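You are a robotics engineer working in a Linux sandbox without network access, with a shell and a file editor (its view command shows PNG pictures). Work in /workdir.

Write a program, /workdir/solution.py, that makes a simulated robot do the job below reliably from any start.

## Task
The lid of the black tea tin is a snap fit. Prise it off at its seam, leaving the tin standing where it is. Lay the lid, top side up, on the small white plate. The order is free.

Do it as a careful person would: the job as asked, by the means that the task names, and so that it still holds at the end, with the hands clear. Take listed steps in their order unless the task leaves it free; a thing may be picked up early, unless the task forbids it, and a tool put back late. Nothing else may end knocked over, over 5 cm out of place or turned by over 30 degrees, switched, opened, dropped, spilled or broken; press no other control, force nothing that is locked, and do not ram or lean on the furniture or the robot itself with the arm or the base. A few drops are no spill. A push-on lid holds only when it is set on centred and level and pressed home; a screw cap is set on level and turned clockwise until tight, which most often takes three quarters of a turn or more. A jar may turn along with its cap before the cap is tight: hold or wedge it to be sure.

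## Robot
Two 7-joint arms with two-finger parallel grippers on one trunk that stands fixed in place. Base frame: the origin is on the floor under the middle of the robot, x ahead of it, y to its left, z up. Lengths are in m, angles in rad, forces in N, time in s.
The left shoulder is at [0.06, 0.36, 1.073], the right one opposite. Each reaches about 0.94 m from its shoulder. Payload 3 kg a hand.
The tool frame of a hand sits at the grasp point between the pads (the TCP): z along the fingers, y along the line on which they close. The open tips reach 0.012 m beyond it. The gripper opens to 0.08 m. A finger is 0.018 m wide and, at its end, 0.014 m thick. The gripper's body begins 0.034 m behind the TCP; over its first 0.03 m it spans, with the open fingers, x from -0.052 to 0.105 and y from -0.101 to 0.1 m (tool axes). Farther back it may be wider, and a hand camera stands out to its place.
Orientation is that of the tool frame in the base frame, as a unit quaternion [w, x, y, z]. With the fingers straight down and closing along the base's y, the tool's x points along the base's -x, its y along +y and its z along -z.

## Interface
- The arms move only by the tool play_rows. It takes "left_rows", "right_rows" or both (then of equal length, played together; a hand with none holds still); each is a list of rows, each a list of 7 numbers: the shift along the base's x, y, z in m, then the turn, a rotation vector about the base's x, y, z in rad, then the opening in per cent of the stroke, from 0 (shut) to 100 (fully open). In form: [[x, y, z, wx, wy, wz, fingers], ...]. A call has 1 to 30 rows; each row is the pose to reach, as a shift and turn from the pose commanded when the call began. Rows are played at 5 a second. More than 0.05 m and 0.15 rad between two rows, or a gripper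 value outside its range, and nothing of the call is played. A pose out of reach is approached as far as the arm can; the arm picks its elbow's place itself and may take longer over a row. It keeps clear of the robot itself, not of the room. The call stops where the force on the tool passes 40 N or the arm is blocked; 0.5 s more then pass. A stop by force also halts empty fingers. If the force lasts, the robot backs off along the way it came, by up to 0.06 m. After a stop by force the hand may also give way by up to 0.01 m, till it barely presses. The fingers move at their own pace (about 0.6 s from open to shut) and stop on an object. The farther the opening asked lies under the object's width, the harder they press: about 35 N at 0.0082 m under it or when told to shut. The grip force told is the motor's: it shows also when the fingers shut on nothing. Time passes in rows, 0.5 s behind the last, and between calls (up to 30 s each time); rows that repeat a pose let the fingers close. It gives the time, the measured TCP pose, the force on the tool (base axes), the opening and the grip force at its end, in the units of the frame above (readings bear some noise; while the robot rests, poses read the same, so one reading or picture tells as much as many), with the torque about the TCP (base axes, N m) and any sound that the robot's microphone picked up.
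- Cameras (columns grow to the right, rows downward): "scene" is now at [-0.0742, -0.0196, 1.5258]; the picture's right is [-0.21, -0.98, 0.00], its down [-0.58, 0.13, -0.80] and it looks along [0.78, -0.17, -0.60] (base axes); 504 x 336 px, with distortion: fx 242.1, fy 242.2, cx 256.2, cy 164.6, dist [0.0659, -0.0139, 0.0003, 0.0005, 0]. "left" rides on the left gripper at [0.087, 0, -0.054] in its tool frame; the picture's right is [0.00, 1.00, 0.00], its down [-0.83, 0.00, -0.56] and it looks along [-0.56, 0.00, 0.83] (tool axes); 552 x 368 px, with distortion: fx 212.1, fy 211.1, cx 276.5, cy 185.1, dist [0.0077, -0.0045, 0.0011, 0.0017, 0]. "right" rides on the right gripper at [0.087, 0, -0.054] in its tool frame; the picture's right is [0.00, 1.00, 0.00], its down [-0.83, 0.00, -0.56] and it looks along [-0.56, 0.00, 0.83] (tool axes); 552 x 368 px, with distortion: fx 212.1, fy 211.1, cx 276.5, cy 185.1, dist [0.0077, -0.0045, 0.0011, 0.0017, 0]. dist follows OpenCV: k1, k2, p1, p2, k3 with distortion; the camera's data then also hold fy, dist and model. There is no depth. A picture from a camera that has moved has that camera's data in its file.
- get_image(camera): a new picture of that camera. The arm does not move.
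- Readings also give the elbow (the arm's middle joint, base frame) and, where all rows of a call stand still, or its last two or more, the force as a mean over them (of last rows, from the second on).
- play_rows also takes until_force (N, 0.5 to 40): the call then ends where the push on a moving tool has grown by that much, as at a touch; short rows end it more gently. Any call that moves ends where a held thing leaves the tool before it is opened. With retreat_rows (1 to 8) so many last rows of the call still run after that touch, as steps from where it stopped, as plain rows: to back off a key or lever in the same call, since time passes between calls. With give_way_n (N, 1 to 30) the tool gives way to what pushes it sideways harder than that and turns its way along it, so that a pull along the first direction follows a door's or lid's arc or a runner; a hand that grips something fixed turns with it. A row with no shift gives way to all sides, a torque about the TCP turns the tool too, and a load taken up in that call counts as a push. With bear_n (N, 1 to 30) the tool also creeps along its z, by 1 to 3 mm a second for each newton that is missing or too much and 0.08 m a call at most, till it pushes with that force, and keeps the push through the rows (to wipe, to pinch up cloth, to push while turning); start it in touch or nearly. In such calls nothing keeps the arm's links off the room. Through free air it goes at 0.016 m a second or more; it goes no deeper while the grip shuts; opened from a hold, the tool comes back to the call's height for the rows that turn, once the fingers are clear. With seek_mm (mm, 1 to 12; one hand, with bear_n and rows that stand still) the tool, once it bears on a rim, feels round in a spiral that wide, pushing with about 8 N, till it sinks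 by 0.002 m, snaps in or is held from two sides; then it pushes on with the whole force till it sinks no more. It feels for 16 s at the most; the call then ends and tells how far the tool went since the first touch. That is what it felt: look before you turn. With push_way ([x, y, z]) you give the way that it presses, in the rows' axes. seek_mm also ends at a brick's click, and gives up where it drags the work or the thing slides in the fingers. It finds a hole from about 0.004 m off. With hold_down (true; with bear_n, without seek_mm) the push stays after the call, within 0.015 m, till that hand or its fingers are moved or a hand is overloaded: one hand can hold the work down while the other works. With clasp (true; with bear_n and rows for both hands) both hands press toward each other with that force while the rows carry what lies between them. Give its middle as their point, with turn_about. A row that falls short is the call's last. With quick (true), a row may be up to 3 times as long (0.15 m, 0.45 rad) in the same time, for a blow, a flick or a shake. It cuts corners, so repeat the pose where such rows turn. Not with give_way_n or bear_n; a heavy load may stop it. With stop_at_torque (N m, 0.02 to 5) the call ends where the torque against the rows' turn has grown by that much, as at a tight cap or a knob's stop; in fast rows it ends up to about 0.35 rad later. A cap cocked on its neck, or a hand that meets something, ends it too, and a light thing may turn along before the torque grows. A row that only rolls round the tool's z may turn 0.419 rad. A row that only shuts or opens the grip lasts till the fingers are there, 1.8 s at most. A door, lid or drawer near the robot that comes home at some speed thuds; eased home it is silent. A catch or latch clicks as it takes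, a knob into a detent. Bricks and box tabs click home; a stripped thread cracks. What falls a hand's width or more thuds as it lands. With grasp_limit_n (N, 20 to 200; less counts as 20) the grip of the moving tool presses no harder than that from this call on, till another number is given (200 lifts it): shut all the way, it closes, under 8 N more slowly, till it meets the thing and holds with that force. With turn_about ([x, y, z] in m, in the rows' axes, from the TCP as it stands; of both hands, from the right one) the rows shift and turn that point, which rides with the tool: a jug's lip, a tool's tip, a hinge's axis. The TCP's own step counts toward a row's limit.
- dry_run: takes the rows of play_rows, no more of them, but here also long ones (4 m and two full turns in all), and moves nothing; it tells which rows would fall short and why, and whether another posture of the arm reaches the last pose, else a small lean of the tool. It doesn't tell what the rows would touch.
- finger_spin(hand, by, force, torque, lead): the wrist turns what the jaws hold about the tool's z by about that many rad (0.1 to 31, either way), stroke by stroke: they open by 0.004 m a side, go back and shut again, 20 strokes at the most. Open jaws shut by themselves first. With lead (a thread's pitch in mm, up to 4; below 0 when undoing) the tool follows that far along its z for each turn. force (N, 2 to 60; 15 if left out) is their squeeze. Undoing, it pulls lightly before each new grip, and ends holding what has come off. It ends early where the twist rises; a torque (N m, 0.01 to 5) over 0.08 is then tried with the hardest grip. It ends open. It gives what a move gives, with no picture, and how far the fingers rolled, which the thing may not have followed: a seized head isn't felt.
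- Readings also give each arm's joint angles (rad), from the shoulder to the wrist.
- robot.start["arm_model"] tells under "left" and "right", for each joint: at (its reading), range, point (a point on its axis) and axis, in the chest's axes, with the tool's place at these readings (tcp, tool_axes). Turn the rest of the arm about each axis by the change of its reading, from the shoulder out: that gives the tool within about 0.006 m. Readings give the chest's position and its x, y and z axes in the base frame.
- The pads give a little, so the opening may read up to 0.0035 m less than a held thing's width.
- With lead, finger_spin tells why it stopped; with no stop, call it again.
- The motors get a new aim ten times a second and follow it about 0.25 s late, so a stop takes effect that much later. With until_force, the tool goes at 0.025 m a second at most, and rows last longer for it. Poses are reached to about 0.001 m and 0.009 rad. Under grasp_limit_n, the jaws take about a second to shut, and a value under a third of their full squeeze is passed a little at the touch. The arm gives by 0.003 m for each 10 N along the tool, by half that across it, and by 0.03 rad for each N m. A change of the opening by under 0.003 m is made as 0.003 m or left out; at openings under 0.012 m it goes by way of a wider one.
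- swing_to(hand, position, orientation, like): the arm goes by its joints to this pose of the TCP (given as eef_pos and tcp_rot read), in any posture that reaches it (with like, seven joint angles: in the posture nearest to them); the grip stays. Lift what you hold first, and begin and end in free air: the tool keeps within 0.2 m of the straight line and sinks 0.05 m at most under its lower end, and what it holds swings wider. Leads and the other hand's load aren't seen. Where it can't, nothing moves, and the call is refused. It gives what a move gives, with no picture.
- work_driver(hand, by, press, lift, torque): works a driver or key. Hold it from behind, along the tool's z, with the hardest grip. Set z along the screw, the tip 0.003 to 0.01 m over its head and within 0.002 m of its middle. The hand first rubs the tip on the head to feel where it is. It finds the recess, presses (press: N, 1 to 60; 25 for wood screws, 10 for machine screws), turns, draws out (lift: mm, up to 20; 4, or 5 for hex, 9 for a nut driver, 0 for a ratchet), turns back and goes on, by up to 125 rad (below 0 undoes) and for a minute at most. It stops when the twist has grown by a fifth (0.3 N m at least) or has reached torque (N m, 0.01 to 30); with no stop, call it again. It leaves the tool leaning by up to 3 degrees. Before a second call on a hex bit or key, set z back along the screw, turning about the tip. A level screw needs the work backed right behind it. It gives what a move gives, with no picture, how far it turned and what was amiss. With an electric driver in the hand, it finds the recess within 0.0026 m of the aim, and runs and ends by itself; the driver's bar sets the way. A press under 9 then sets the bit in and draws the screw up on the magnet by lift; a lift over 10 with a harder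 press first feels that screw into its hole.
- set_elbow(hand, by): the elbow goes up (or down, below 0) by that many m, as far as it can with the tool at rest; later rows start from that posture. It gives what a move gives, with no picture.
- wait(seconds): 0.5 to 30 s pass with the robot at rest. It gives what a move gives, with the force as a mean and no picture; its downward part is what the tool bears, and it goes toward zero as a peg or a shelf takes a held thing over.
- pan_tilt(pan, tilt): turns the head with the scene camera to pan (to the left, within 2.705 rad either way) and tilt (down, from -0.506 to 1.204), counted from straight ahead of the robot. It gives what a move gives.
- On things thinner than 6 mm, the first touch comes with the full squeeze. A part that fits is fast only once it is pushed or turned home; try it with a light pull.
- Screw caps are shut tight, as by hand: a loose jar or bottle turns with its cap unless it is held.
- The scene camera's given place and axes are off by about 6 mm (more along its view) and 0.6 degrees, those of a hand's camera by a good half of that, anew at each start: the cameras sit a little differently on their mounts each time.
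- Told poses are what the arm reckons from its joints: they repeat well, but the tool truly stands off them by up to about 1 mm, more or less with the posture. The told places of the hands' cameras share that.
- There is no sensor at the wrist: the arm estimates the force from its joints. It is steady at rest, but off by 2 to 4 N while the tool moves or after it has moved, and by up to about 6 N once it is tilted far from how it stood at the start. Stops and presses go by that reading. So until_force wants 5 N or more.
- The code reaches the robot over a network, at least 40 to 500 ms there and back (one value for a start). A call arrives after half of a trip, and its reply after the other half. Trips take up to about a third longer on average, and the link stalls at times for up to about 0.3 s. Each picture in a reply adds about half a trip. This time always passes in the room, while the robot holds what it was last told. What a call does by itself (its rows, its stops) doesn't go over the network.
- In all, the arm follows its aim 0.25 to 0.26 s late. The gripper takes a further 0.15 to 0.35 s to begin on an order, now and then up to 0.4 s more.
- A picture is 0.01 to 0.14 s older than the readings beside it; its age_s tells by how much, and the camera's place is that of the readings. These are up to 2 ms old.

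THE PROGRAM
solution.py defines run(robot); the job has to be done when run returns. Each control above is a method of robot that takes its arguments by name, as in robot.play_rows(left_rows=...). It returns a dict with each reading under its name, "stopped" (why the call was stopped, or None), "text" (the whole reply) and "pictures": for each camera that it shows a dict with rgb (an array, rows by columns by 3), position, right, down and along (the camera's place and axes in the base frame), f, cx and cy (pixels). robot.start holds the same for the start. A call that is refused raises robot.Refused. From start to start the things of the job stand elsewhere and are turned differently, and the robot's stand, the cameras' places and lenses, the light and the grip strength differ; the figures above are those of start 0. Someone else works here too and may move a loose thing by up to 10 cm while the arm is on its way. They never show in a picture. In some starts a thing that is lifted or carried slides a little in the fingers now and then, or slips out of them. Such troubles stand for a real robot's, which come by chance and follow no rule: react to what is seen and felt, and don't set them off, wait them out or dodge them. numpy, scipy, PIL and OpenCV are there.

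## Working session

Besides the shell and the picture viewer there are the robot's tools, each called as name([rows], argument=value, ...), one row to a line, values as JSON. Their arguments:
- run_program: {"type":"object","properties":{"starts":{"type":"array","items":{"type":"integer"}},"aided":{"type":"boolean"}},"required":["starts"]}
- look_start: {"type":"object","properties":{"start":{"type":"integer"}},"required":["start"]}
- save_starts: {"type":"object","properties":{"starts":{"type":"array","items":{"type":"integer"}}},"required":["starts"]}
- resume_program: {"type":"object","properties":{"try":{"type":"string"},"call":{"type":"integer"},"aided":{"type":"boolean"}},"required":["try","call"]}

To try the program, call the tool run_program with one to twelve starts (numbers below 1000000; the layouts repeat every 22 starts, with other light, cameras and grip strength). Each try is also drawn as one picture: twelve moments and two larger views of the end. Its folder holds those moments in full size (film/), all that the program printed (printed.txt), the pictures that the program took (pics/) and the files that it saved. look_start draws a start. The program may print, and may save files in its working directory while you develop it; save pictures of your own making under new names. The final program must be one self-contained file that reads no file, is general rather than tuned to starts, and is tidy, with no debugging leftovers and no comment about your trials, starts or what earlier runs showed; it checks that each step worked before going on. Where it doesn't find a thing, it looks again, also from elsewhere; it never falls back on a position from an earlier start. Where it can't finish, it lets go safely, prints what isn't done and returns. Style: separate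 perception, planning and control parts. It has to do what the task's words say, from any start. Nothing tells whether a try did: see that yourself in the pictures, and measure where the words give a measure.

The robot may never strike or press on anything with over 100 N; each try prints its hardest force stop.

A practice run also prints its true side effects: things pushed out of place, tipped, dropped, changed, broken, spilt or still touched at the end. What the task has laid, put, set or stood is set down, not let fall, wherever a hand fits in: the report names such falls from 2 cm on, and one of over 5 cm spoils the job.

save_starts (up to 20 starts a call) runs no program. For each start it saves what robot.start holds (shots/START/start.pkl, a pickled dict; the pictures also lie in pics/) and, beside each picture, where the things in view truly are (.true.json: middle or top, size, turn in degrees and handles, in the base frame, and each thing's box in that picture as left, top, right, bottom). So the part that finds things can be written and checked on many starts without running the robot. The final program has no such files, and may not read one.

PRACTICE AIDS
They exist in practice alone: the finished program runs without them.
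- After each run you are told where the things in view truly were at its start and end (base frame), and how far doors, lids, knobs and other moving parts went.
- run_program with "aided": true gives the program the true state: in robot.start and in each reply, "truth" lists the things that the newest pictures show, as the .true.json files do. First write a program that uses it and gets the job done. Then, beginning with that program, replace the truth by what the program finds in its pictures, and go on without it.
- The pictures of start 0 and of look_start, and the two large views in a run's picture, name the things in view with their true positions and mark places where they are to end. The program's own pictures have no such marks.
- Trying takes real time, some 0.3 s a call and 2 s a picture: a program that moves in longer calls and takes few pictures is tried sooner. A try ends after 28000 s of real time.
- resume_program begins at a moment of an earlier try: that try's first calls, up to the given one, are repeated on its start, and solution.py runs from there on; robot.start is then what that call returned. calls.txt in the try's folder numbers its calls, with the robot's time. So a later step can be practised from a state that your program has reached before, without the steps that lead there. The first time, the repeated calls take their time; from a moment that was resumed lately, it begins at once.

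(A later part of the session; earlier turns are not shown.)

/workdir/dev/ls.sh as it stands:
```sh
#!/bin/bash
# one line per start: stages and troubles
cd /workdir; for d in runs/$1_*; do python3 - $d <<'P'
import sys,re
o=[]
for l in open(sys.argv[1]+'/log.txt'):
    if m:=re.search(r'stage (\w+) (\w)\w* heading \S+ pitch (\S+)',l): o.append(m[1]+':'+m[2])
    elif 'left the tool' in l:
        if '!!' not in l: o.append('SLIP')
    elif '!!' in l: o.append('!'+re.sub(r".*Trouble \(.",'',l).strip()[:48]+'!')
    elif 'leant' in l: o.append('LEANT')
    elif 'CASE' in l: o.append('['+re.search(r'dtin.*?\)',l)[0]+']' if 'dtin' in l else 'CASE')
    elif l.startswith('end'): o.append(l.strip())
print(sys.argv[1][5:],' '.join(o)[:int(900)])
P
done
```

run_program(starts=[264,266,267,269,271,272,274,277,279,281,283,285], aided=true)

```text
start 264: the program ran to its end; ended at 212 s after 115 calls; force stops 0; side effects: none; picture: runs/097_start264/film.png
truly, at the start (base frame, m): tea tin middle [0.652, -0.298, 0.946], turned -154.0 degrees; lid middle [0.652, -0.298, 0.997], turned -154.0 degrees; side plate middle [0.728, 0.013, 0.9], turned 58.0 degrees; table spoon middle [0.64, -0.402, 0.895], turned -90.0 degrees
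truly, at the end (base frame, m): tea tin middle [0.653, -0.298, 0.946], turned -154.0 degrees; lid middle [0.821, 0.004, 0.905], turned -115.0 degrees; side plate middle [0.821, 0.005, 0.9], turned 58.0 degrees
truly, parts that move: pot cabinet drawer slides from 0 (shut) to 390 (open) mm: 0 at the start, 0 to 0 on the way, 0 at the end
troubles 1

start 266: the program ran to its end; ended at 449 s after 205 calls; force stops 0; side effects: none; picture: runs/097_start266/film.png
truly, at the start (base frame, m): tea tin middle [0.711, -0.149, 0.946], turned -57.0 degrees; lid middle [0.711, -0.149, 0.997], turned -57.0 degrees; side plate middle [0.719, 0.056, 0.9], turned -20.0 degrees; table spoon middle [0.736, -0.402, 0.895], turned -90.0 degrees
truly, at the end (base frame, m): tea tin middle [0.71, -0.149, 0.946], turned -57.0 degrees; lid middle [0.72, 0.056, 0.905], turned 122.0 degrees; side plate middle [0.719, 0.056, 0.9], turned -20.0 degrees
truly, parts that move: pot cabinet drawer slides from 0 (shut) to 390 (open) mm: 0 at the start, 0 to 0 on the way, 0 at the end; gas range oven dial turns from 0 (shut) to 260 (open) degrees: 0 at the start, 0 to 0 on the way, 0 at the end
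troubles 1

start 267: the program ran to its end; ended at 803 s after 341 calls; force stops 0; side effects: none; picture: runs/097_start267/film.png
truly, at the start (base frame, m): tea tin middle [0.737, -0.021, 0.946], turned 20.0 degrees; lid middle [0.737, -0.021, 0.997], turned 20.0 degrees; side plate middle [0.969, 0.244, 0.9], turned -52.0 degrees; gas range oven dial middle [0.555, 0.447, 0.803], turned to 0.0 degrees (shut 0.0, open 260.0); table spoon middle [0.802, -0.226, 0.895], turned -90.0 degrees
truly, at the end (base frame, m): tea tin middle [0.738, -0.02, 0.946], turned 20.0 degrees; lid middle [0.966, 0.242, 0.905], turned -8.0 degrees; side plate middle [0.969, 0.244, 0.9], turned -52.0 degrees
truly, parts that move: gas range oven dial turns from 0 (shut) to 260 (open) degrees: 0 at the start, 0 to 0 on the way, 0 at the end; pot cabinet drawer slides from 0 (shut) to 390 (open) mm: 0 at the start, 0 to 0 on the way, 0 at the end
troubles 4

start 269: the program ran to its end; ended at 223 s after 114 calls; force stops 0; side effects: none; picture: runs/097_start269/film.png
truly, at the start (base frame, m): tea tin middle [0.727, -0.117, 0.946], turned 135.0 degrees; lid middle [0.727, -0.117, 0.997], turned 135.0 degrees; side plate middle [0.789, 0.239, 0.9], turned -178.0 degrees; table spoon middle [0.706, -0.352, 0.895], turned -90.0 degrees
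truly, at the end (base frame, m): tea tin middle [0.727, -0.118, 0.946], turned 136.0 degrees; lid middle [0.781, 0.239, 0.905], turned -172.0 degrees; side plate middle [0.789, 0.239, 0.9], turned -178.0 degrees
truly, parts that move: pot cabinet drawer slides from 0 (shut) to 390 (open) mm: 0 at the start, 0 to 0 on the way, 0 at the end; gas range oven dial turns from 0 (shut) to 260 (open) degrees: 0 at the start, 0 to 0 on the way, 0 at the end; gas range front right knob turns from 0 (shut) to 160 (open) degrees: 0 at the start, 0 to 0 on the way, 0 at the end
troubles 1

start 271: the program ran to its end; ended at 235 s after 109 calls; force stops 0; side effects: none; picture: runs/097_start271/film.png
truly, at the start (base frame, m): tea tin middle [0.748, -0.297, 0.946], turned 162.0 degrees; lid middle [0.748, -0.297, 0.997], turned 162.0 degrees; side plate middle [0.674, 0.063, 0.9], turned -134.0 degrees
truly, at the end (base frame, m): tea tin middle [0.748, -0.296, 0.946], turned 162.0 degrees; lid middle [0.669, 0.064, 0.905], turned 171.0 degrees; side plate middle [0.674, 0.063, 0.9], turned -134.0 degrees
truly, parts that move: pot cabinet drawer slides from 0 (shut) to 390 (open) mm: 0 at the start, 0 to 0 on the way, 0 at the end; gas range oven dial turns from 0 (shut) to 260 (open) degrees: 0 at the start, 0 to 0 on the way, 0 at the end
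troubles 1

start 272: the program ran to its end; ended at 246 s after 118 calls; force stops 0; side effects: none; picture: runs/097_start272/film.png
truly, at the start (base frame, m): tea tin middle [0.817, -0.173, 0.946], turned -123.0 degrees; lid middle [0.817, -0.173, 0.997], turned -123.0 degrees; side plate middle [0.944, 0.137, 0.9], turned -72.0 degrees
truly, at the end (base frame, m): tea tin middle [0.817, -0.173, 0.946], turned -123.0 degrees; lid middle [0.945, 0.135, 0.905], turned -105.0 degrees; side plate middle [0.944, 0.137, 0.9], turned -72.0 degrees
truly, parts that move: pot cabinet drawer slides from 0 (shut) to 390 (open) mm: 0 at the start, 0 to 0 on the way, 0 at the end
troubles 1

start 274: the program ran to its end; ended at 936 s after 340 calls; force stops 1, the hardest at 40 N; side effects: none; picture: runs/097_start274/film.png
truly, at the start (base frame, m): tea tin middle [0.829, -0.031, 0.946], turned 54.0 degrees; lid middle [0.829, -0.031, 0.997], turned 54.0 degrees; side plate middle [0.842, 0.275, 0.9], turned 10.0 degrees; table spoon middle [0.802, -0.174, 0.895], turned -90.0 degrees; gas range oven dial middle [0.555, 0.447, 0.803], turned to 0.0 degrees (shut 0.0, open 260.0)
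truly, at the end (base frame, m): tea tin middle [0.829, -0.033, 0.946], turned 55.0 degrees; lid middle [0.816, 0.276, 0.907], turned -7.0 degrees; side plate middle [0.842, 0.275, 0.9], turned 10.0 degrees
truly, parts that move: gas range oven dial turns from 0 (shut) to 260 (open) degrees: 0 at the start, 0 to 0 on the way, 0 at the end; pot cabinet drawer slides from 0 (shut) to 390 (open) mm: 0 at the start, 0 to 0 on the way, 0 at the end; gas range front right knob turns from 0 (shut) to 160 (open) degrees: 0 at the start, 0 to 0 on the way, 0 at the end
troubles 2

start 277: the program ran to its end; ended at 645 s after 241 calls; force stops 0; side effects: none; picture: runs/097_start277/film.png
truly, at the start (base frame, m): tea tin middle [0.835, -0.183, 0.946], turned 73.0 degrees; lid middle [0.835, -0.183, 0.997], turned 73.0 degrees; side plate middle [0.803, 0.12, 0.9], turned 21.0 degrees
truly, at the end (base frame, m): tea tin middle [0.834, -0.182, 0.946], turned 72.0 degrees; lid middle [0.801, 0.12, 0.905], turned 110.0 degrees; side plate middle [0.803, 0.12, 0.9], turned 20.0 degrees
truly, parts that move: pot cabinet drawer slides from 0 (shut) to 390 (open) mm: 0 at the start, 0 to 0 on the way, 0 at the end; gas range oven dial turns from 0 (shut) to 260 (open) degrees: 0 at the start, 0 to 0 on the way, 0 at the end
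troubles 2

start 279: the program ran to its end; ended at 248 s after 125 calls; force stops 0; side effects: none; picture: runs/097_start279/film.png
truly, at the start (base frame, m): tea tin middle [0.804, -0.251, 0.946], turned 137.0 degrees; lid middle [0.804, -0.251, 0.997], turned 137.0 degrees; side plate middle [0.932, 0.117, 0.9], turned -53.0 degrees; gas range oven dial middle [0.605, 0.447, 0.803], turned to 0.0 degrees (shut 0.0, open 260.0); table spoon middle [0.89, -0.352, 0.895], turned -90.0 degrees
truly, at the end (base frame, m): tea tin middle [0.804, -0.252, 0.946], turned 138.0 degrees; lid middle [0.93, 0.117, 0.905], turned 164.0 degrees; side plate middle [0.932, 0.117, 0.9], turned -53.0 degrees
truly, parts that move: gas range oven dial turns from 0 (shut) to 260 (open) degrees: 0 at the start, 0 to 0 on the way, 0 at the end; pot cabinet drawer slides from 0 (shut) to 390 (open) mm: 0 at the start, 0 to 0 on the way, 0 at the end
troubles 1

start 281: the program ran to its end; ended at 325 s after 136 calls; force stops 0; side effects: none; picture: runs/097_start281/film.png
truly, at the start (base frame, m): tea tin middle [0.624, -0.212, 0.946], turned 108.0 degrees; lid middle [0.624, -0.212, 0.997], turned 108.0 degrees; side plate middle [0.832, -0.054, 0.9], turned -32.0 degrees; table spoon middle [0.802, -0.51, 0.895], turned -90.0 degrees
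truly, at the end (base frame, m): tea tin middle [0.624, -0.212, 0.946], turned 108.0 degrees; lid middle [0.806, -0.066, 0.908], turned 112.0 degrees; side plate middle [0.833, -0.053, 0.9], turned -32.0 degrees
truly, parts that move: pot cabinet drawer slides from 0 (shut) to 390 (open) mm: 0 at the start, 0 to 0 on the way, 0 at the end
troubles 1

start 283: the program ran to its end; ended at 377 s after 176 calls; force stops 0; side effects: none; picture: runs/097_start283/film.png
truly, at the start (base frame, m): tea tin middle [0.66, -0.231, 0.946], turned 140.0 degrees; lid middle [0.66, -0.231, 0.997], turned 140.0 degrees; side plate middle [0.808, 0.137, 0.9], turned -113.0 degrees; table spoon middle [0.698, -0.352, 0.895], turned -90.0 degrees
truly, at the end (base frame, m): tea tin middle [0.66, -0.231, 0.946], turned 141.0 degrees; lid middle [0.805, 0.138, 0.905], turned -16.0 degrees; side plate middle [0.808, 0.137, 0.9], turned -113.0 degrees
truly, parts that move: pot cabinet drawer slides from 0 (shut) to 390 (open) mm: 0 at the start, 0 to 0 on the way, 0 at the end; gas range oven dial turns from 0 (shut) to 260 (open) degrees: 0 at the start, 0 to 0 on the way, 0 at the end
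troubles 1

start 285: the program ran to its end; ended at 279 s after 149 calls; force stops 0; side effects: tea tin/cap was dropped, not set down; picture: runs/097_start285/film.png
truly, at the start (base frame, m): tea tin middle [0.752, -0.17, 0.946], turned 172.0 degrees; lid middle [0.752, -0.17, 0.997], turned 172.0 degrees; side plate middle [0.954, -0.128, 0.9], turned -139.0 degrees
truly, at the end (base frame, m): tea tin middle [0.752, -0.17, 0.946], turned 172.0 degrees; lid middle [0.909, -0.139, 0.911], turned -168.0 degrees; side plate middle [0.954, -0.128, 0.9], turned -139.0 degrees
truly, parts that move: pot cabinet drawer slides from 0 (shut) to 390 (open) mm: 0 at the start, 0 to 0 on the way, 0 at the end
Not done: the lid is not laid on the plate; no hand reaches the lid where it lies.
troubles 7
```

```bash
cd /workdir && dev/ls.sh 097 | sed "s/!released',)!//" | cut -c1-520
```

```text
097_start264 prise:l carry:r [dtin 161 lid(685 -143 890-908 y-122 t0)]  feel:r carry:l end lid(821 4 896-914 y-115 t0) tea(653 -298 890-1003 y-154 t0)
097_start266 prise:l carry:l [dtin 161 lid(676 10 895-933 y89 t170)]  nudge:r feel:l carry:r flip:r feel:r carry:r end lid(720 56 896-914 y122 t0) tea(710 -149 890-1003 y-57 t0)
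097_start267 prise:l carry:l [dtin 250 lid(902 164 888-942 y-1 t19)]  nudge:l feel:l slide:l slide:l carry:l SLIP nudge:l feel:l carry:l !the lid is no longer where it was seen',)! nudge:l nudge:l feel:l carry:l !the lid is no longer where it was seen',)! nudge:l nudge:l feel:l slide:l slide:l carry:l end lid(966 242 896-914 y-8 t0) tea(738 -20 890-1003 y20 t0)
097_start269 prise:r carry:l [dtin 127 lid(752 7 890-908 y163 t0)]  feel:l carry:l end lid(781 239 896-914 y-172 t0) tea(727 -118 890-1003 y136 t0)
097_start271 prise:r carry:r [dtin 148 lid(717 -153 890-908 y-177 t0)]  feel:r carry:l end lid(669 64 896-914 y171 t0) tea(748 -296 890-1003 y162 t0)
097_start272 prise:r carry:l [dtin 150 lid(873 -35 890-908 y-116 t0)]  feel:l carry:l end lid(945 135 896-914 y-105 t0) tea(817 -173 890-1003 y-123 t0)
097_start274 prise:r carry:l [dtin 173 lid(847 140 889-932 y55 t13)]  nudge:l feel:l slide:l slide:l slide:l slide:l slide:l slide:l slide:l slide:l slide:l !the left hand did not get where it should (stopp! slide:l slide:l slide:l slide:l slide:l carry:l end lid(816 276 896-918 y-7 t2) tea(829 -33 890-1003 y55 t0)
097_start277 prise:r carry:r [dtin 208 lid(812 24 888-947 y109 t26)]  nudge:l nudge:l feel:l slide:r carry:l SLIP nudge:l nudge:l feel:l carry:l end lid(801 120 896-914 y110 t0) tea(834 -182 890-1003 y72 t0)
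097_start279 prise:r carry:r [dtin 107 lid(755 -153 890-908 y170 t0)]  feel:l carry:l end lid(930 117 896-914 y164 t0) tea(804 -252 890-1003 y138 t0)
097_start281 prise:l carry:r [dtin 147 lid(745 -129 888-936 y114 t17)]  nudge:r nudge:r feel:r carry:r end lid(806 -66 896-920 y112 t3) tea(624 -212 890-1003 y108 t0)
097_start283 prise:r carry:l [dtin 154 lid(622 -81 890-908 y-36 t180)]  feel:r flip:r feel:r carry:l end lid(805 138 896-914 y-16 t0) tea(660 -231 890-1003 y141 t0)
097_start285 prise:r carry:r [dtin 163 lid(909 -139 896-926 y-168 t8)]  !no hand reaches the lid where it lies',)! !no hand reaches the lid where it lies',)! !no hand reaches the lid where it lies',)! !no hand reaches the lid where it lies',)! !no hand reaches the lid where it lies',)! !no hand reaches the lid where it lies',)! end lid(909 -139 896-926 y-168 t8) tea(752 -170 890-1003 y172 t0)
```

```bash
cd /workdir && grep "stage\|followed\|!!\|stops so" runs/097_start274/log.txt | sed 's/the commanded pose.*//; s/sid(.*//' | cut -c1-200 | awk '!/stops so far/ || !s++' | head -50; grep "stage\|find lid" runs/097_start267/log.txt | cut -c1-120 | sed -n '20,52p'
```

```text
#8 stage prise right heading 54 pitch -0 side_up top t15 lid(829 -31 988-1006 y54 t0)
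#38 stage carry left heading -37 pitch 63 side_up top t63 lid(829 -33 989-1007 y54 t0)
  #59 !! Trouble ('released',)
#67 stage nudge left heading -11 pitch 80 side_up None t114 lid(847 140 889-932 y55 t13)
#81 stage feel left heading -17 pitch 70 side_up None t150 lid(845 125 890-908 y59 t0)
#97 stage slide left heading -17 pitch 70 side_up top t186 lid(845 125 890-908 y59 t0)
  #103 followed z0.9191 o0.0 F [ 1.2 -0.7 -1.1] lid(837 125 890-908 y57 t0) 
#112 stage slide left heading -17 pitch 80 side_up top t234 lid(837 125 890-908 y57 t0)
  #118 followed z0.9180 o0.0 F [ 1.6 -0.7 -0.4] lid(827 126 890-908 y60 t0) 
#127 stage slide left heading -17 pitch 80 side_up top t282 lid(827 126 890-908 y60 t0)
  #133 followed z0.9177 o0.0 F [-0.1 -1.1 -0.4] lid(823 129 890-908 y60 t0) 
#142 stage slide left heading -17 pitch 80 side_up top t330 lid(823 129 890-908 y60 t0)
  #148 followed z0.9183 o0.0 F [ 1.5 -0.3  0.6] lid(818 129 890-908 y59 t0) 
#157 stage slide left heading -17 pitch 80 side_up top t378 lid(818 129 890-908 y59 t0)
  #163 followed z0.9181 o0.0 F [ 1.  -0.8  0.9] lid(814 126 890-908 y57 t0) 
#172 stage slide left heading -17 pitch 80 side_up top t429 lid(814 126 890-908 y57 t0)
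  #178 followed z0.9182 o0.0 F [ 0.2 -2.1 -1.4] lid(811 126 890-908 y61 t0) 
#187 stage slide left heading -18 pitch 80 side_up top t478 lid(811 126 890-908 y61 t0)
  #193 followed z0.9176 o0.0 F [ 0.7 -1.1  0.4] lid(807 125 890-908 y61 t0) 
#202 stage slide left heading -18 pitch 80 side_up top t525 lid(807 125 890-908 y61 t0)
  #208 followed z0.9174 o0.0 F [2.4 0.6 0.6] lid(802 124 890-908 y62 t0) 
#217 stage slide left heading -18 pitch 80 side_up top t574 lid(802 124 890-908 y62 t0)
  #223 t604 play_rows ['stops so far: 1, the hardest at 40 N', 'stopped in row 14 (left hand): the force on the tool passed its limit at 40 N (the readings are from after the'] lid(798 125 890-908 y62
  #223 !! Trouble ('the left hand did not get where it should (stopped in row 14 (left hand): the force on the tool passed its limit at 40 N (the readings are from afte
  #223 followed z0.9189 o0.0 F [-0.3 -0.5  1.2] lid(798 125 890-908 y62 t0) 
#232 stage slide left heading -18 pitch 80 side_up top t620 lid(798 125 890-908 y62 t0)
  #238 followed z0.9177 o0.0 F [ 0.4 -1.   0.3] lid(791 126 891-910 y61 t1) 
#247 stage slide left heading -18 pitch 80 side_up top t668 lid(790 126 890-908 y63 t0)
  #253 followed z0.9191 o0.0 F [ 1.2 -1.4  3.5] lid(783 128 890-922 y63 t10) 
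#262 stage slide left heading -18 pitch 80 side_up top t717 lid(787 127 890-908 y63 t0)
  #268 followed z0.9177 o0.0 F [ 0.3 -2.6 -0.2] lid(789 125 890-908 y62 t0) 
#277 stage slide left heading -18 pitch 80 side_up top t767 lid(789 125 890-908 y62 t0)
  #283 followed z0.9174 o0.0 F [1.1 0.2 0.3] lid(781 128 890-908 y64 t0) 
#292 stage slide left heading -18 pitch 80 side_up top t818 lid(781 128 890-908 y64 t0)
  #298 followed z0.9180 o0.0 F [ 1.2 -0.8  0.3] lid(772 130 890-908 y64 t0) 
#307 stage carry left heading 61 pitch 63 side_up top t868 lid(772 130 890-908 y64 t0)
  #126 v21 find lid camz 1.27: err -1.5 -2.6 yaw 0.5
#126 stage carry left heading -18 pitch 46 side_up top t290 lid(853 142 890-908 y-18 t0)
  #128 v22 find lid camz 1.30: err 1.3 1.3 yaw 0.6
  #130 v23 find lid camz 1.07: err 0.9 -0.5 yaw 0.3
  #132 v24 find lid camz 1.03: err 0.9 -0.6 yaw 0.4
  #150 v26 find lid camz 1.27: err 23.7 -2.8 yaw -0.8
  #150 v27 find lid camz 1.27: err 18.9 -2.3 yaw -1.6
#150 stage nudge left heading -8 pitch 46 side_up None t335 lid(895 179 888-944 y-16 t20)
  #164 v29 find lid camz 1.27: err 3.6 0.8 yaw -12.4
#164 stage feel left heading -15 pitch 70 side_up None t374 lid(859 150 890-908 y-35 t0)
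  #178 v31 find lid camz 1.27: err 3.3 1.4 yaw -11.7
#178 stage carry left heading 43 pitch 55 side_up top t408 lid(859 150 890-908 y-35 t0)
  #180 v32 find lid camz 1.29: err -1.1 0.4 yaw 0.9
  #186 v34 find lid camz 1.27: err 2.1 1.2 yaw 0.7
#186 stage nudge left heading -11 pitch 63 side_up None t424 lid(859 150 890-908 y-35 t0)
  #200 v36 find lid camz 1.27: err 7.5 0.7 yaw 1.7
#200 stage nudge left heading -11 pitch 63 side_up None t461 lid(859 150 890-908 y-35 t0)
  #214 v38 find lid camz 1.27: err 5.7 1.5 yaw -12.3
#214 stage feel left heading -15 pitch 70 side_up None t497 lid(859 150 890-908 y-35 t0)
  #228 v40 find lid camz 1.27: err 6.4 1.4 yaw -13.4
#228 stage carry left heading 42 pitch 55 side_up top t531 lid(859 150 890-908 y-35 t0)
  #230 v41 find lid camz 1.29: err -0.8 1.1 yaw 0.7
  #236 v43 find lid camz 1.27: err 6.5 0.8 yaw -12.7
#236 stage nudge left heading -11 pitch 63 side_up None t546 lid(859 150 890-908 y-35 t0)
  #250 v45 find lid camz 1.27: err 6.7 0.9 yaw -2.7
#250 stage nudge left heading -11 pitch 63 side_up None t582 lid(859 150 890-908 y-35 t0)
  #264 v47 find lid camz 1.27: err 6.9 1.9 yaw -13.3
#264 stage feel left heading -14 pitch 70 side_up None t619 lid(859 150 890-908 y-35 t0)
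  #278 v49 find lid camz 1.27: err 5.6 1.9 yaw -14.3
#278 stage slide left heading -14 pitch 70 side_up top t653 lid(859 150 890-908 y-35 t0)
  #293 v51 find lid camz 1.27: err -2.1 -3.1 yaw 0.8
#293 stage slide left heading -15 pitch 80 side_up top t696 lid(851 151 890-908 y-36 t0)
  #308 v53 find lid camz 1.27: err -1.6 -1.9 yaw 0.8
```

```bash
cd /workdir && wc -l dev/parts/*.py && cat dev/parts/d_control.py
```

```text
   87 dev/parts/a_head.py
  314 dev/parts/b_perception.py
  506 dev/parts/c_planning.py
  549 dev/parts/d_control.py
  111 dev/parts/z_debug.py
   27 dev/parts/z_drops.py
   20 dev/parts/z_edge.py
   13 dev/parts/z_rand.py
 1627 total

# ------------------------------------------------------------------- control

class Link:
    """Calls to the robot. Keeps the newest readings and whether the lid was last
    heard to pop off or to snap on."""

    def __init__(self, robot):
        self.robot, self.state, self.lid_loose = robot, robot.start, False

    def call(self, name, **arguments):
        try:
            reply = getattr(self.robot, name)(**arguments)
        except self.robot.Refused as refusal:
            raise Trouble(f"{name} was refused: {refusal}") from refusal
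        self.state = {**self.state, **reply}
        for line in reply["text"].splitlines():
            if line.startswith("heard"):
                for sound in re.findall(r"pop|snap", line):
                    self.lid_loose = sound == "pop"
        return reply

    def picture(self, camera):
        return self.call("get_image", camera=camera)["pictures"][camera]


class Hand:
    """One arm with its gripper and camera."""

    def __init__(self, link, side):
        self.link, self.side = link, side
        self.arm = ArmModel(link.state, side)
        self.aim, self.jaws = self.pose, 100.0
        self.mount = calibrate_mount(link.state["pictures"][side], self.pose, self.opening)

    @property
    def pose(self):
        return tool_pose(self.link.state, self.side)

    @property
    def opening(self):
        return self.link.state[self.side + "_opening"]

    @property
    def posture(self):
        return np.array(self.link.state[self.side + "_joint angles"])

    def look(self):
        picture, tool = self.link.picture(self.side), self.pose
        view = View(picture, Pose(tool.position + tool.rotation @ self.mount.position,
                                  tool.rotation @ self.mount.rotation))
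        view.hide_fingers(tool, self.opening)
        return view

    def row(self, pose):
        twist = Rotation.from_matrix(pose.rotation @ self.aim.rotation.T).as_rotvec()
        return [float(v) for v in (*(pose.position - self.aim.position), *twist, self.jaws)]

    def play(self, poses, **options):
        """Play poses as rows. Tells why they were stopped, or None."""
        for first in range(0, len(poses), 30):
            batch = poses[first:first + 30]
            reply = self.link.call("play_rows", **{self.side + "_rows": [self.row(p) for p in batch]}, **options)
            if reply["stopped"]:
                self.aim = self.pose
                return reply["stopped"]
            self.aim = batch[-1]
        return None

    def line(self, poses, speed):
        """Rows along straight ways through poses, with one of rest at the end."""
        rows = []
        for start, end in zip([self.aim, *poses], poses):
            count = int(separation(start, end) / (0.2 * speed)) + 1
            rows += [between(start, end, k / count) for k in range(1, count + 1)]
        return rows + rows[-1:]

    def follow(self, poses, speed, **options):
        stopped = self.play(self.line(poses, speed), **options)
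        error = np.linalg.norm(self.pose.position - poses[-1].position)
        if error > 0.004:
            self.aim = self.pose
        if stopped or error > 0.008:
            raise Trouble(f"the {self.side} hand did not get where it should ({stopped or 'fell short'})")

    def retrace(self, poses, speed):
        """Go back along a path from where the hand stopped on it."""
        reached = np.argmin([separation(pose, self.pose) for pose in poses])
        self.follow(poses[reached::-1], speed)

    def move(self, pose, speed=0.2, **options):
        self.follow([pose], speed, **options)

    def feel_to(self, pose, speed=0.025):
        """Move where something may be in the way, and give up at a touch."""
        self.move(pose, speed, until_force=8)

    def try_to(self, pose, speed):
        """Move as far toward a pose as the arm can."""
        self.play(self.line([pose], speed))
        if np.linalg.norm(self.pose.position - pose.position) > 0.004:
            self.aim = self.pose

    def settle(self, pose, speed=0.1, tolerance=0.0008):
        """Move through free air and take out what error remains, but force nothing."""
        self.move(pose, speed)
        held_up = 0.0
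        for _ in range(4):
            error = self.pose.position - pose.position
            if np.linalg.norm(error) < tolerance:
                return
            held_up += error[2]
            if held_up > 0.003:
                raise Trouble(f"something is in the {self.side} hand's way")
            self.aim = Pose(self.pose.position, self.aim.rotation)
            self.move(pose)

    def lower_to_touch(self, depth, speed=0.006):
        """Go down slowly; tells whether something was met within that depth."""
        return bool(self.play(self.line([shifted(self.aim, -depth * UP)], speed), until_force=5))

    def set_jaws(self, opening):
        if opening != self.jaws:
            self.jaws = float(opening)
            self.play([self.aim] * 5)

    def swing(self, pose, posture=None):
        like = {} if posture is None else {"like": [float(q) for q in posture]}
        x, y, z, w = Rotation.from_matrix(pose.rotation).as_quat()
        reply = self.link.call("swing_to", hand=self.side, position=[float(v) for v in pose.position],
                               orientation=[float(v) for v in (w, x, y, z)], **like)
        self.aim = self.pose
        if reply["stopped"] or np.linalg.norm(self.pose.position - pose.position) > 0.01:
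            raise Trouble(f"the {self.side} arm's swing ended early ({reply['stopped']})")
        self.aim = pose

    def rise(self):
        """Go up from the work, as far as the arm can, to where it may swing."""
        if self.aim.position[2] < STAGE_HEIGHT - 0.02:
            self.try_to(shifted(self.aim, 0.04 * UP), 0.1)
            self.try_to(staged(self.aim), 0.15)

    def park(self):
        parked = park_pose(self.side)
        if np.linalg.norm(self.aim.position - parked.position) < 0.01:
            return
        if np.allclose(self.aim.rotation, parked.rotation, atol=0.1):
            self.move(parked)
        else:
            self.rise()
            self.swing(parked, self.arm.solve(parked, self.arm.zero[None], 40)[0])


def required(plan):
    if not plan:
        raise Trouble("no hand reaches the lid where it lies")
    return plan


class Job:
    """The steps of the job. Each begins with a fresh look at how things stand."""

    def __init__(self, robot):
        self.link = Link(robot)
        self.hands = {side: Hand(self.link, side) for side in SIDES}
        self.plan = Planner([hand.arm for hand in self.hands.values()])
        self.lid = None
        self.tip_heading = 0.0  # which way the lid tips, should it stay cocked on the tin
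        self.lid_handled = self.lid_cocked = self.lid_laid = False
        self.side_up = "top"    # or "inside"; None when the lid has to be felt
        self.nudges = []        # where the plate stood at each nudge since the lid fell
        self.last_view = None   # the newest one from above
        self.stuck = False      # the same trouble came twice running

    def do(self):
        """Work on until the lid has been laid on the plate and is seen lying there.
        Gives None then, or else the trouble that made it give up."""
        trouble, repeats = "the lid did not stay where it was laid", 0
        for _ in range(40):
            try:
                self.survey()
                if self.lid_laid and self.on_plate():
                    return None
                self.next_step()
            except Trouble as error:
                repeats = repeats + 1 if str(error) == trouble else 0
                trouble, self.stuck = str(error), repeats > 0
                if repeats == 5:
                    break
        return trouble

    def next_step(self):
        if not self.link.lid_loose:
            self.prise()
        elif self.side_up is None and on_plate_slope(self.lid, self.plan.plate, 0.006 * len(self.nudges)):
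            self.nudge()
        elif self.side_up is None:
            self.feel()
        elif self.stuck and not self.on_tin() and (stroke := self.plan.slide(self.lid, self.side_up, choosy=True)):
            self.slide(stroke)
        elif self.side_up == "top" and (leg := self.plan.carry(self.lid)):
            self.carry(*leg)
        elif self.side_up == "top" and self.on_plate():
            self.lid_laid = True
        elif self.side_up == "inside" and not self.on_plate() and (flip := self.plan.flip(self.lid)):
            self.flip(*flip)
        elif stroke := self.plan.slide(self.lid, self.side_up, choosy=True):
            self.slide(stroke)
        elif self.side_up == "inside" and (leg := self.plan.fetch(self.lid)):
            self.carry(*leg)
        else:
            self.slide(self.plan.slide(self.lid, self.side_up, choosy=False))

    def on_tin(self):
        return self.lid.centre[2] > SEAM

    def on_plate(self):
        return np.linalg.norm(flat(self.lid.centre - self.plan.plate)) < 0.05

    def only(self, side):
        """One hand, with the other out of its way."""
        for other in self.hands.values():
            if other.side != side:
                other.park()
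        return self.hands.get(side)

    def view_of(self, point):
        arm = min(self.plan.arms, key=lambda arm: np.linalg.norm(point - arm.shoulder))
        hand = self.only(arm.side)
        hand.move(viewing_pose(arm, point))
        self.last_view = hand.look()
        return self.last_view

    def search(self, spot, find, overview):
        """Spot a thing in the overview and make sure of it from close by. Failing
        that, look for it from several places along the counter. Gives it, or None."""
        places = (WORK_MIDDLE + [x, y, 0] for x in (-0.12, 0.12) for y in (-0.3, 0, 0.3))
        for view in chain([View(overview)], map(self.view_of, places)):
            for rough in spot(view):
                found = find(self.view_of(rough), rough)
                if found:
                    return found
        return None

    def search_plate(self, overview):
        return self.search(lambda view: spot_plate(view, WORK_MIDDLE, WORK_HALF),
                           lambda view, rough: find_plate(view, rough, NEAR), overview)

    def search_on_tin(self, overview):
        top = TIN_TOP if self.link.lid_loose else TIN_TOP - BEAD
        return self.search(lambda view: spot_lid(view, top, WORK_MIDDLE, WORK_HALF),
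                           lambda view, rough: find_lid(view, top, rough), overview)

    def search_off_tin(self, overview):
        def spot(view):
            view.hide_box(self.plan.tin, 0, 0.05, COUNTER, TIN_TOP)
            return spot_lid(view, COUNTER + LID_HEIGHT, WORK_MIDDLE, WORK_HALF)

        def find(view, rough):
            view.hide_box(self.plan.tin, 0, 0.05, COUNTER, TIN_TOP)
            lid = find_lid(view, COUNTER + LID_HEIGHT, rough)
            if lid and np.linalg.norm(flat(lid.centre - self.plan.plate)) < PLATE_RADIUS:
                return find_lid(view, PLATE_WELL + LID_HEIGHT, lid.centre) or lid
            return lid

        return self.search(spot, find, overview)

    def survey(self):
        """Find plate and lid. The open tin looks much like its lid, so a lid that
        has been handled is sought everywhere else first."""
        self.only(None)
        overview = self.link.picture("scene")
        plate = self.search_plate(overview)
        if not plate:
            raise Trouble("the plate was not found")
        self.plan.plate = plate.centre
        may_be_off = self.lid_handled and self.link.lid_loose
        self.lid = (may_be_off and self.search_off_tin(overview)) or self.search_on_tin(overview)
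        if not self.lid:
            raise Trouble("the lid was not found")
        if self.on_tin():
            self.plan.tin, self.side_up = flat(self.lid.centre), "top" if self.side_up else None
            if self.lid_cocked:
                self.lid = cocked(Found(self.lid.centre, self.tip_heading))
        self.note_cutlery(self.last_view)

    def note_cutlery(self, view):
        view.hide_box(self.plan.tin, 0, 0.055, COUNTER, TIN_TOP)
        view.hide_box(self.plan.plate, 0, PLATE_RADIUS + 0.005, COUNTER, PLATE_RIM)
        view.hide_box(self.lid.centre, self.lid.yaw, 0.05, COUNTER, PLATE_RIM + LID_HEIGHT)
        right, left = WORK_MIDDLE[1] - WORK_HALF[1], self.plan.plate[1]
        self.plan.cutlery += find_cutlery(view, (COUNTER_FRONT + 0.22, (left + right) / 2), (0.21, (left - right) / 2))

    def stage(self, approach, pose):
        hand = self.only(approach.side)
        hand.swing(pose, approach.posture)
        return hand

    def sight(self, hand, tolerance=0.02):
        """Place the lid anew with the hand's camera; it has to lie about where it was planned for."""
        seen = track_lid(hand.look(), self.lid)
        turned = seen and wrap(seen.yaw - self.lid.yaw, np.pi / 2)
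        if not seen or np.linalg.norm(seen.centre - self.lid.centre) > tolerance or abs(turned) > 0.2:
            raise Trouble("the lid is no longer where it was seen")
        self.lid = seen._replace(yaw=self.lid.yaw + turned)

    def prise(self):
        approach = self.plan.prise(self.lid)
        self.lid, self.tip_heading = Found(self.lid.centre, approach.heading), approach.heading
        self.side_up, self.lid_cocked = "top", False
        path = prise_path(self.lid)
        hand = self.stage(approach, path[0])
        try:
            for index in (1, 2):
                self.sight(hand)
                path = prise_path(self.lid)
                hand.settle(path[index], 0.15)
            self.sight(hand, 0.012)
            hand.move(path[3], 0.05)
            hand.move(path[4], 0.02)
            self.lever(hand, path[4])
        finally:
            hand.set_jaws(100)
            if hand.aim.position[2] < TIN_TOP:
                self.back_off(hand, path[2])
            hand.try_to(path[0], 0.2)

    def back_off(self, hand, front):
        """Draw the open fingers out from under the rim, and see from the front how the lid sits."""
        hand.try_to(at_height(hand.aim, front.position[2]), 0.02)
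        hand.try_to(drawn_back(hand.aim, 0.06), 0.06)
        hand.try_to(front, 0.1)
        self.lid_cocked = self.link.lid_loose and sits_cocked(hand.look(), self.lid)

    def lever(self, hand, grip):
        """Grip the tin under the rim, bear down a little and pitch until the lid
        pops. Then lift the rim clear of the bead, lest the lid slip back on."""
        hand.set_jaws(0)
        if abs(hand.opening - TIN_GRIP) > 0.002:
            raise Trouble("the fingers did not get round the tin")
        pressed, popped_at = shifted(grip, -0.002 * UP), np.inf
        for angle in np.radians(np.arange(6, 43, 6)):
            if hand.play([levered(pressed, angle - back) for back in np.radians([4, 2, 0, 0])]):
                break
            if self.link.lid_loose:
                popped_at = min(popped_at, angle)
            if angle > popped_at + 0.2:
                break
        hand.move(hand.pose)
        hand.set_jaws(95)
        if self.link.lid_loose:
            hand.move(shifted(hand.aim, 0.003 * UP), 0.01)
        hand.move(shifted(hand.aim, -0.006 * UP), 0.01)
        if not self.link.lid_loose:
            raise Trouble("the lid did not come loose")

    @contextmanager
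    def handling(self, approach, hold):
        """The hand, staged for a hold of the lid. If the work is broken off, it sets
        down what it still holds; in the end it lets go and rises."""
        self.lid = self.lid._replace(yaw=approach.heading)
        hand = self.stage(approach, pick_path(self.lid, hold)[0])
        self.lid_laid, self.lid_cocked, self.side_up, self.nudges = False, False, None, []
        try:
            yield hand
        finally:
            if self.holds_lid(hand, hold):
                hand.lower_to_touch(hand.aim.position[2] - COUNTER, 0.02)
            self.let_go(hand, hold)
            hand.rise()
            hand.set_jaws(100)

    @staticmethod
    def holds_lid(hand, hold):
        return hand.jaws == 0 and abs(hand.opening - (WALL_GRIP if hold.wall else LID_GRIP)) < 0.0025

    @staticmethod
    def let_go(hand, hold):
        hand.set_jaws(50 if hold.wall else 100)

    def carry(self, approach, hold, drop):
        """Take the lid on one leg of its way."""
        with self.handling(approach, hold) as hand:
            take = self.pinch if hold.wall else self.pick
            take(hand, hold)
            way = bearing(drop.centre - self.lid.centre)
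            self.tip_heading = way + wrap(self.lid.yaw - way, np.pi / 2)
            self.lay(hand, drop, hold)
            self.side_up = "inside" if hold.wall else "top"

    def straddle(self, hand, hold):
        """Get the fingertips down on either side of the lid's top. A short squeeze
        tells whether they are, and centres the lid between them; if not, they try
        lower and to either side. Gives the pose of the hold."""
        self.sight(hand)
        hand.settle(pick_path(self.lid, hold)[1])
        self.sight(hand)
        self.lid_handled = True
        hand.feel_to(pick_path(self.lid, hold)[2])
        for aside, above in ((0, 0.001), (0, -0.0005), (0.001, 0), (-0.001, 0)):
            self.sight(hand)
            _, _, over, on = (shifted(pose, aside * pose.rotation[:, 1]) for pose in pick_path(self.lid, hold))
            hand.settle(shifted(on, 0.0055 * UP), 0.02, 0.0003)
            hand.move(shifted(on, above * UP), 0.01)
            hand.set_jaws(92)
            between_pads = abs(hand.opening - LID_GRIP) < 0.0015
            hand.set_jaws(100)
            if between_pads:
                return at_height(on, max(on.position[2], hand.pose.position[2] - 0.002))
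            hand.move(over, 0.02)
        raise Trouble("the fingers did not get round the lid")

    def pick(self, hand, hold):
        """Take the lid by its top, with both fingertips standing on its shoulders."""
        on = self.straddle(hand, hold)
        hand.move(shifted(on, -0.0015 * UP), 0.005)
        hand.set_jaws(92)
        if abs(hand.opening - LID_GRIP) > 0.0025:
            raise Trouble("the fingers missed the lid")
        hand.set_jaws(0)
        if not self.link.lid_loose:
            raise Trouble("the lid snapped back on")
        hand.move(shifted(on, 0.012 * UP), 0.02)

    def pinch(self, hand, hold):
        """Take an upturned lid by a wall, with one finger inside it."""
        hand.settle(shifted(hold_pose(self.lid, hold), 0.1 * UP))
        self.sight(hand)
        astride = hold_pose(self.lid, hold)
        hand.set_jaws(30)
        hand.settle(shifted(astride, 0.03 * UP))
        hand.feel_to(shifted(astride, 0.006 * UP))
        hand.lower_to_touch(0.006)
        hand.set_jaws(0)
        if not self.holds_lid(hand, hold):
            raise Trouble("the fingers missed the lid's wall")

    def lay(self, hand, drop, hold):
        """Bring the lid low over its place, make sure of that, and set it down by touch."""
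        for _ in range(4):
            hand.follow(carry_path(self.lid, drop, hold, self.plan.tin), 0.1)
            if not self.holds_lid(hand, hold):
                raise Trouble("the lid slipped out of the fingers")
            self.lid = Found(flat(drop.centre) + CARRY_TOPS[0] * UP, drop.yaw)
            onto_plate = drop.centre[2] > PLATE_RIM
            if not onto_plate or self.plate_stayed(hand):
                if self.touch_down(hand, hold_pose(drop, hold)) or onto_plate or hold.wall:
                    self.let_go(hand, hold)
                    hand.move(shifted(hand.aim, 0.016 * UP), 0.03)
                    self.lid_laid = onto_plate and not hold.wall
                    return
                self.plan.bad_spots.append(drop.centre)
            drop = self.plan.new_drop(hand.arm, self.lid, hand.posture, hold)
        raise Trouble("no place for the lid could be made sure of")

    def plate_stayed(self, hand):
        """Look for the plate round the held lid, or else from the head, and note where it is."""
        view = hand.look()
        view.hide_box(self.lid.centre, self.lid.yaw, LID_HALF + 0.003, CARRY_TOPS[0] - LID_HEIGHT, CARRY_TOPS[0])
        seen = (find_plate(view, self.plan.plate, (0.13, 0.13))
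                or find_plate(View(self.link.picture("scene")), WORK_MIDDLE, WORK_HALF))
        if not seen:
            raise Trouble("the plate is no longer where it was seen")
        stayed = np.linalg.norm(seen.centre - self.plan.plate) < 0.008
        self.plan.plate = seen.centre
        return stayed

    @staticmethod
    def touch_down(hand, down):
        """Lower the lid until it is felt to rest. Tells whether it lies as low as it should."""
        hand.feel_to(shifted(down, 0.016 * UP))
        for _ in range(3):
            hand.lower_to_touch(hand.aim.position[2] - down.position[2] + 0.008)
            if hand.pose.position[2] < down.position[2] + 0.003:
                return True
        return False

    @contextmanager
    def fingertips(self, plan):
        """The hand of a planned stroke, shut and over its beginning, and the rest of its path."""
        approach, path = required(plan)
        hand = self.stage(approach, path[0])
        try:
            hand.set_jaws(0)
            hand.settle(path[1])
            yield hand, path[2:]
        finally:
            hand.rise()
            hand.set_jaws(100)

    def feel(self):
        """Touch the lid's middle. Its height tells whether the lid sits cocked on
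        the tin or, where it has fallen, which side is up."""
        depth = 0 if self.on_tin() else LID_HEIGHT - LID_STEP
        with self.fingertips(self.plan.stroke([self.lid.centre - depth * UP])) as (hand, (lowest,)):
            hand.feel_to(shifted(lowest, 0.03 * UP))
            if not hand.lower_to_touch(0.04):
                raise Trouble("the lid was not felt where it was seen")
            height = hand.pose.position[2] - lowest.position[2]
            if self.on_tin():
                self.side_up, self.lid_cocked = "top", height > COCKED_RISE / 2
            else:
                self.side_up = "top" if height > depth / 2 else "inside"

    def nudge(self):
        """Push a lid that has fallen on the plate's rim to where it lies flat."""
        self.nudges.append(self.plan.plate)
        with self.fingertips(self.plan.nudge(self.lid, self.plan.plate - self.nudges[0])) as (hand, path):
            hand.feel_to(path[0])
            hand.play(hand.line(path[1:], 0.02), until_force=8)

    def slide(self, stroke):
        """Press on a lid that cannot be taken where it lies, and draw it out into the open."""
        self.plan.bad_spots.append(self.lid.centre)
        self.stuck = False
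        with self.fingertips(stroke) as (hand, path):
            hand.feel_to(shifted(path[0], 0.025 * UP))
            if not hand.lower_to_touch(0.03):
                raise Trouble("the lid was not felt where it was seen")
            hand.follow([shifted(pose, -0.004 * UP) for pose in path], 0.025, until_force=20)

    def flip(self, approach, flip):
        """Turn an upturned lid over. The grip is eased while the lid pivots between the pads."""
        with self.handling(approach, flip.hold) as hand:
            self.pinch(hand, flip.hold)
            path = flip_path(self.lid, flip)
            try:
                hand.follow([*path.swerve, shifted(path.stand, 0.015 * UP)], 0.2)
                if not self.holds_lid(hand, flip.hold) or not hand.lower_to_touch(0.03):
                    raise Trouble("the lid could not be stood on its edge")
            except Trouble:
                if self.holds_lid(hand, flip.hold):
                    hand.retrace(path.swerve, 0.2)
                raise
            hand.play(hand.line(path.lean, 0.015), grasp_limit_n=20)
            self.let_go(hand, flip.hold)
            hand.move(path.clear, 0.04, grasp_limit_n=200)


def run(robot):
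    job = Job(robot)
    trouble = job.do()
    try:
        job.only(None)
    except Trouble as error:
        print("A hand could not be parked:", error)
    if trouble:
        undone = "laid on the plate" if job.link.lid_loose else "prised off or laid on the plate"
        print(f"Not done: the lid is not {undone}; {trouble}.")
```

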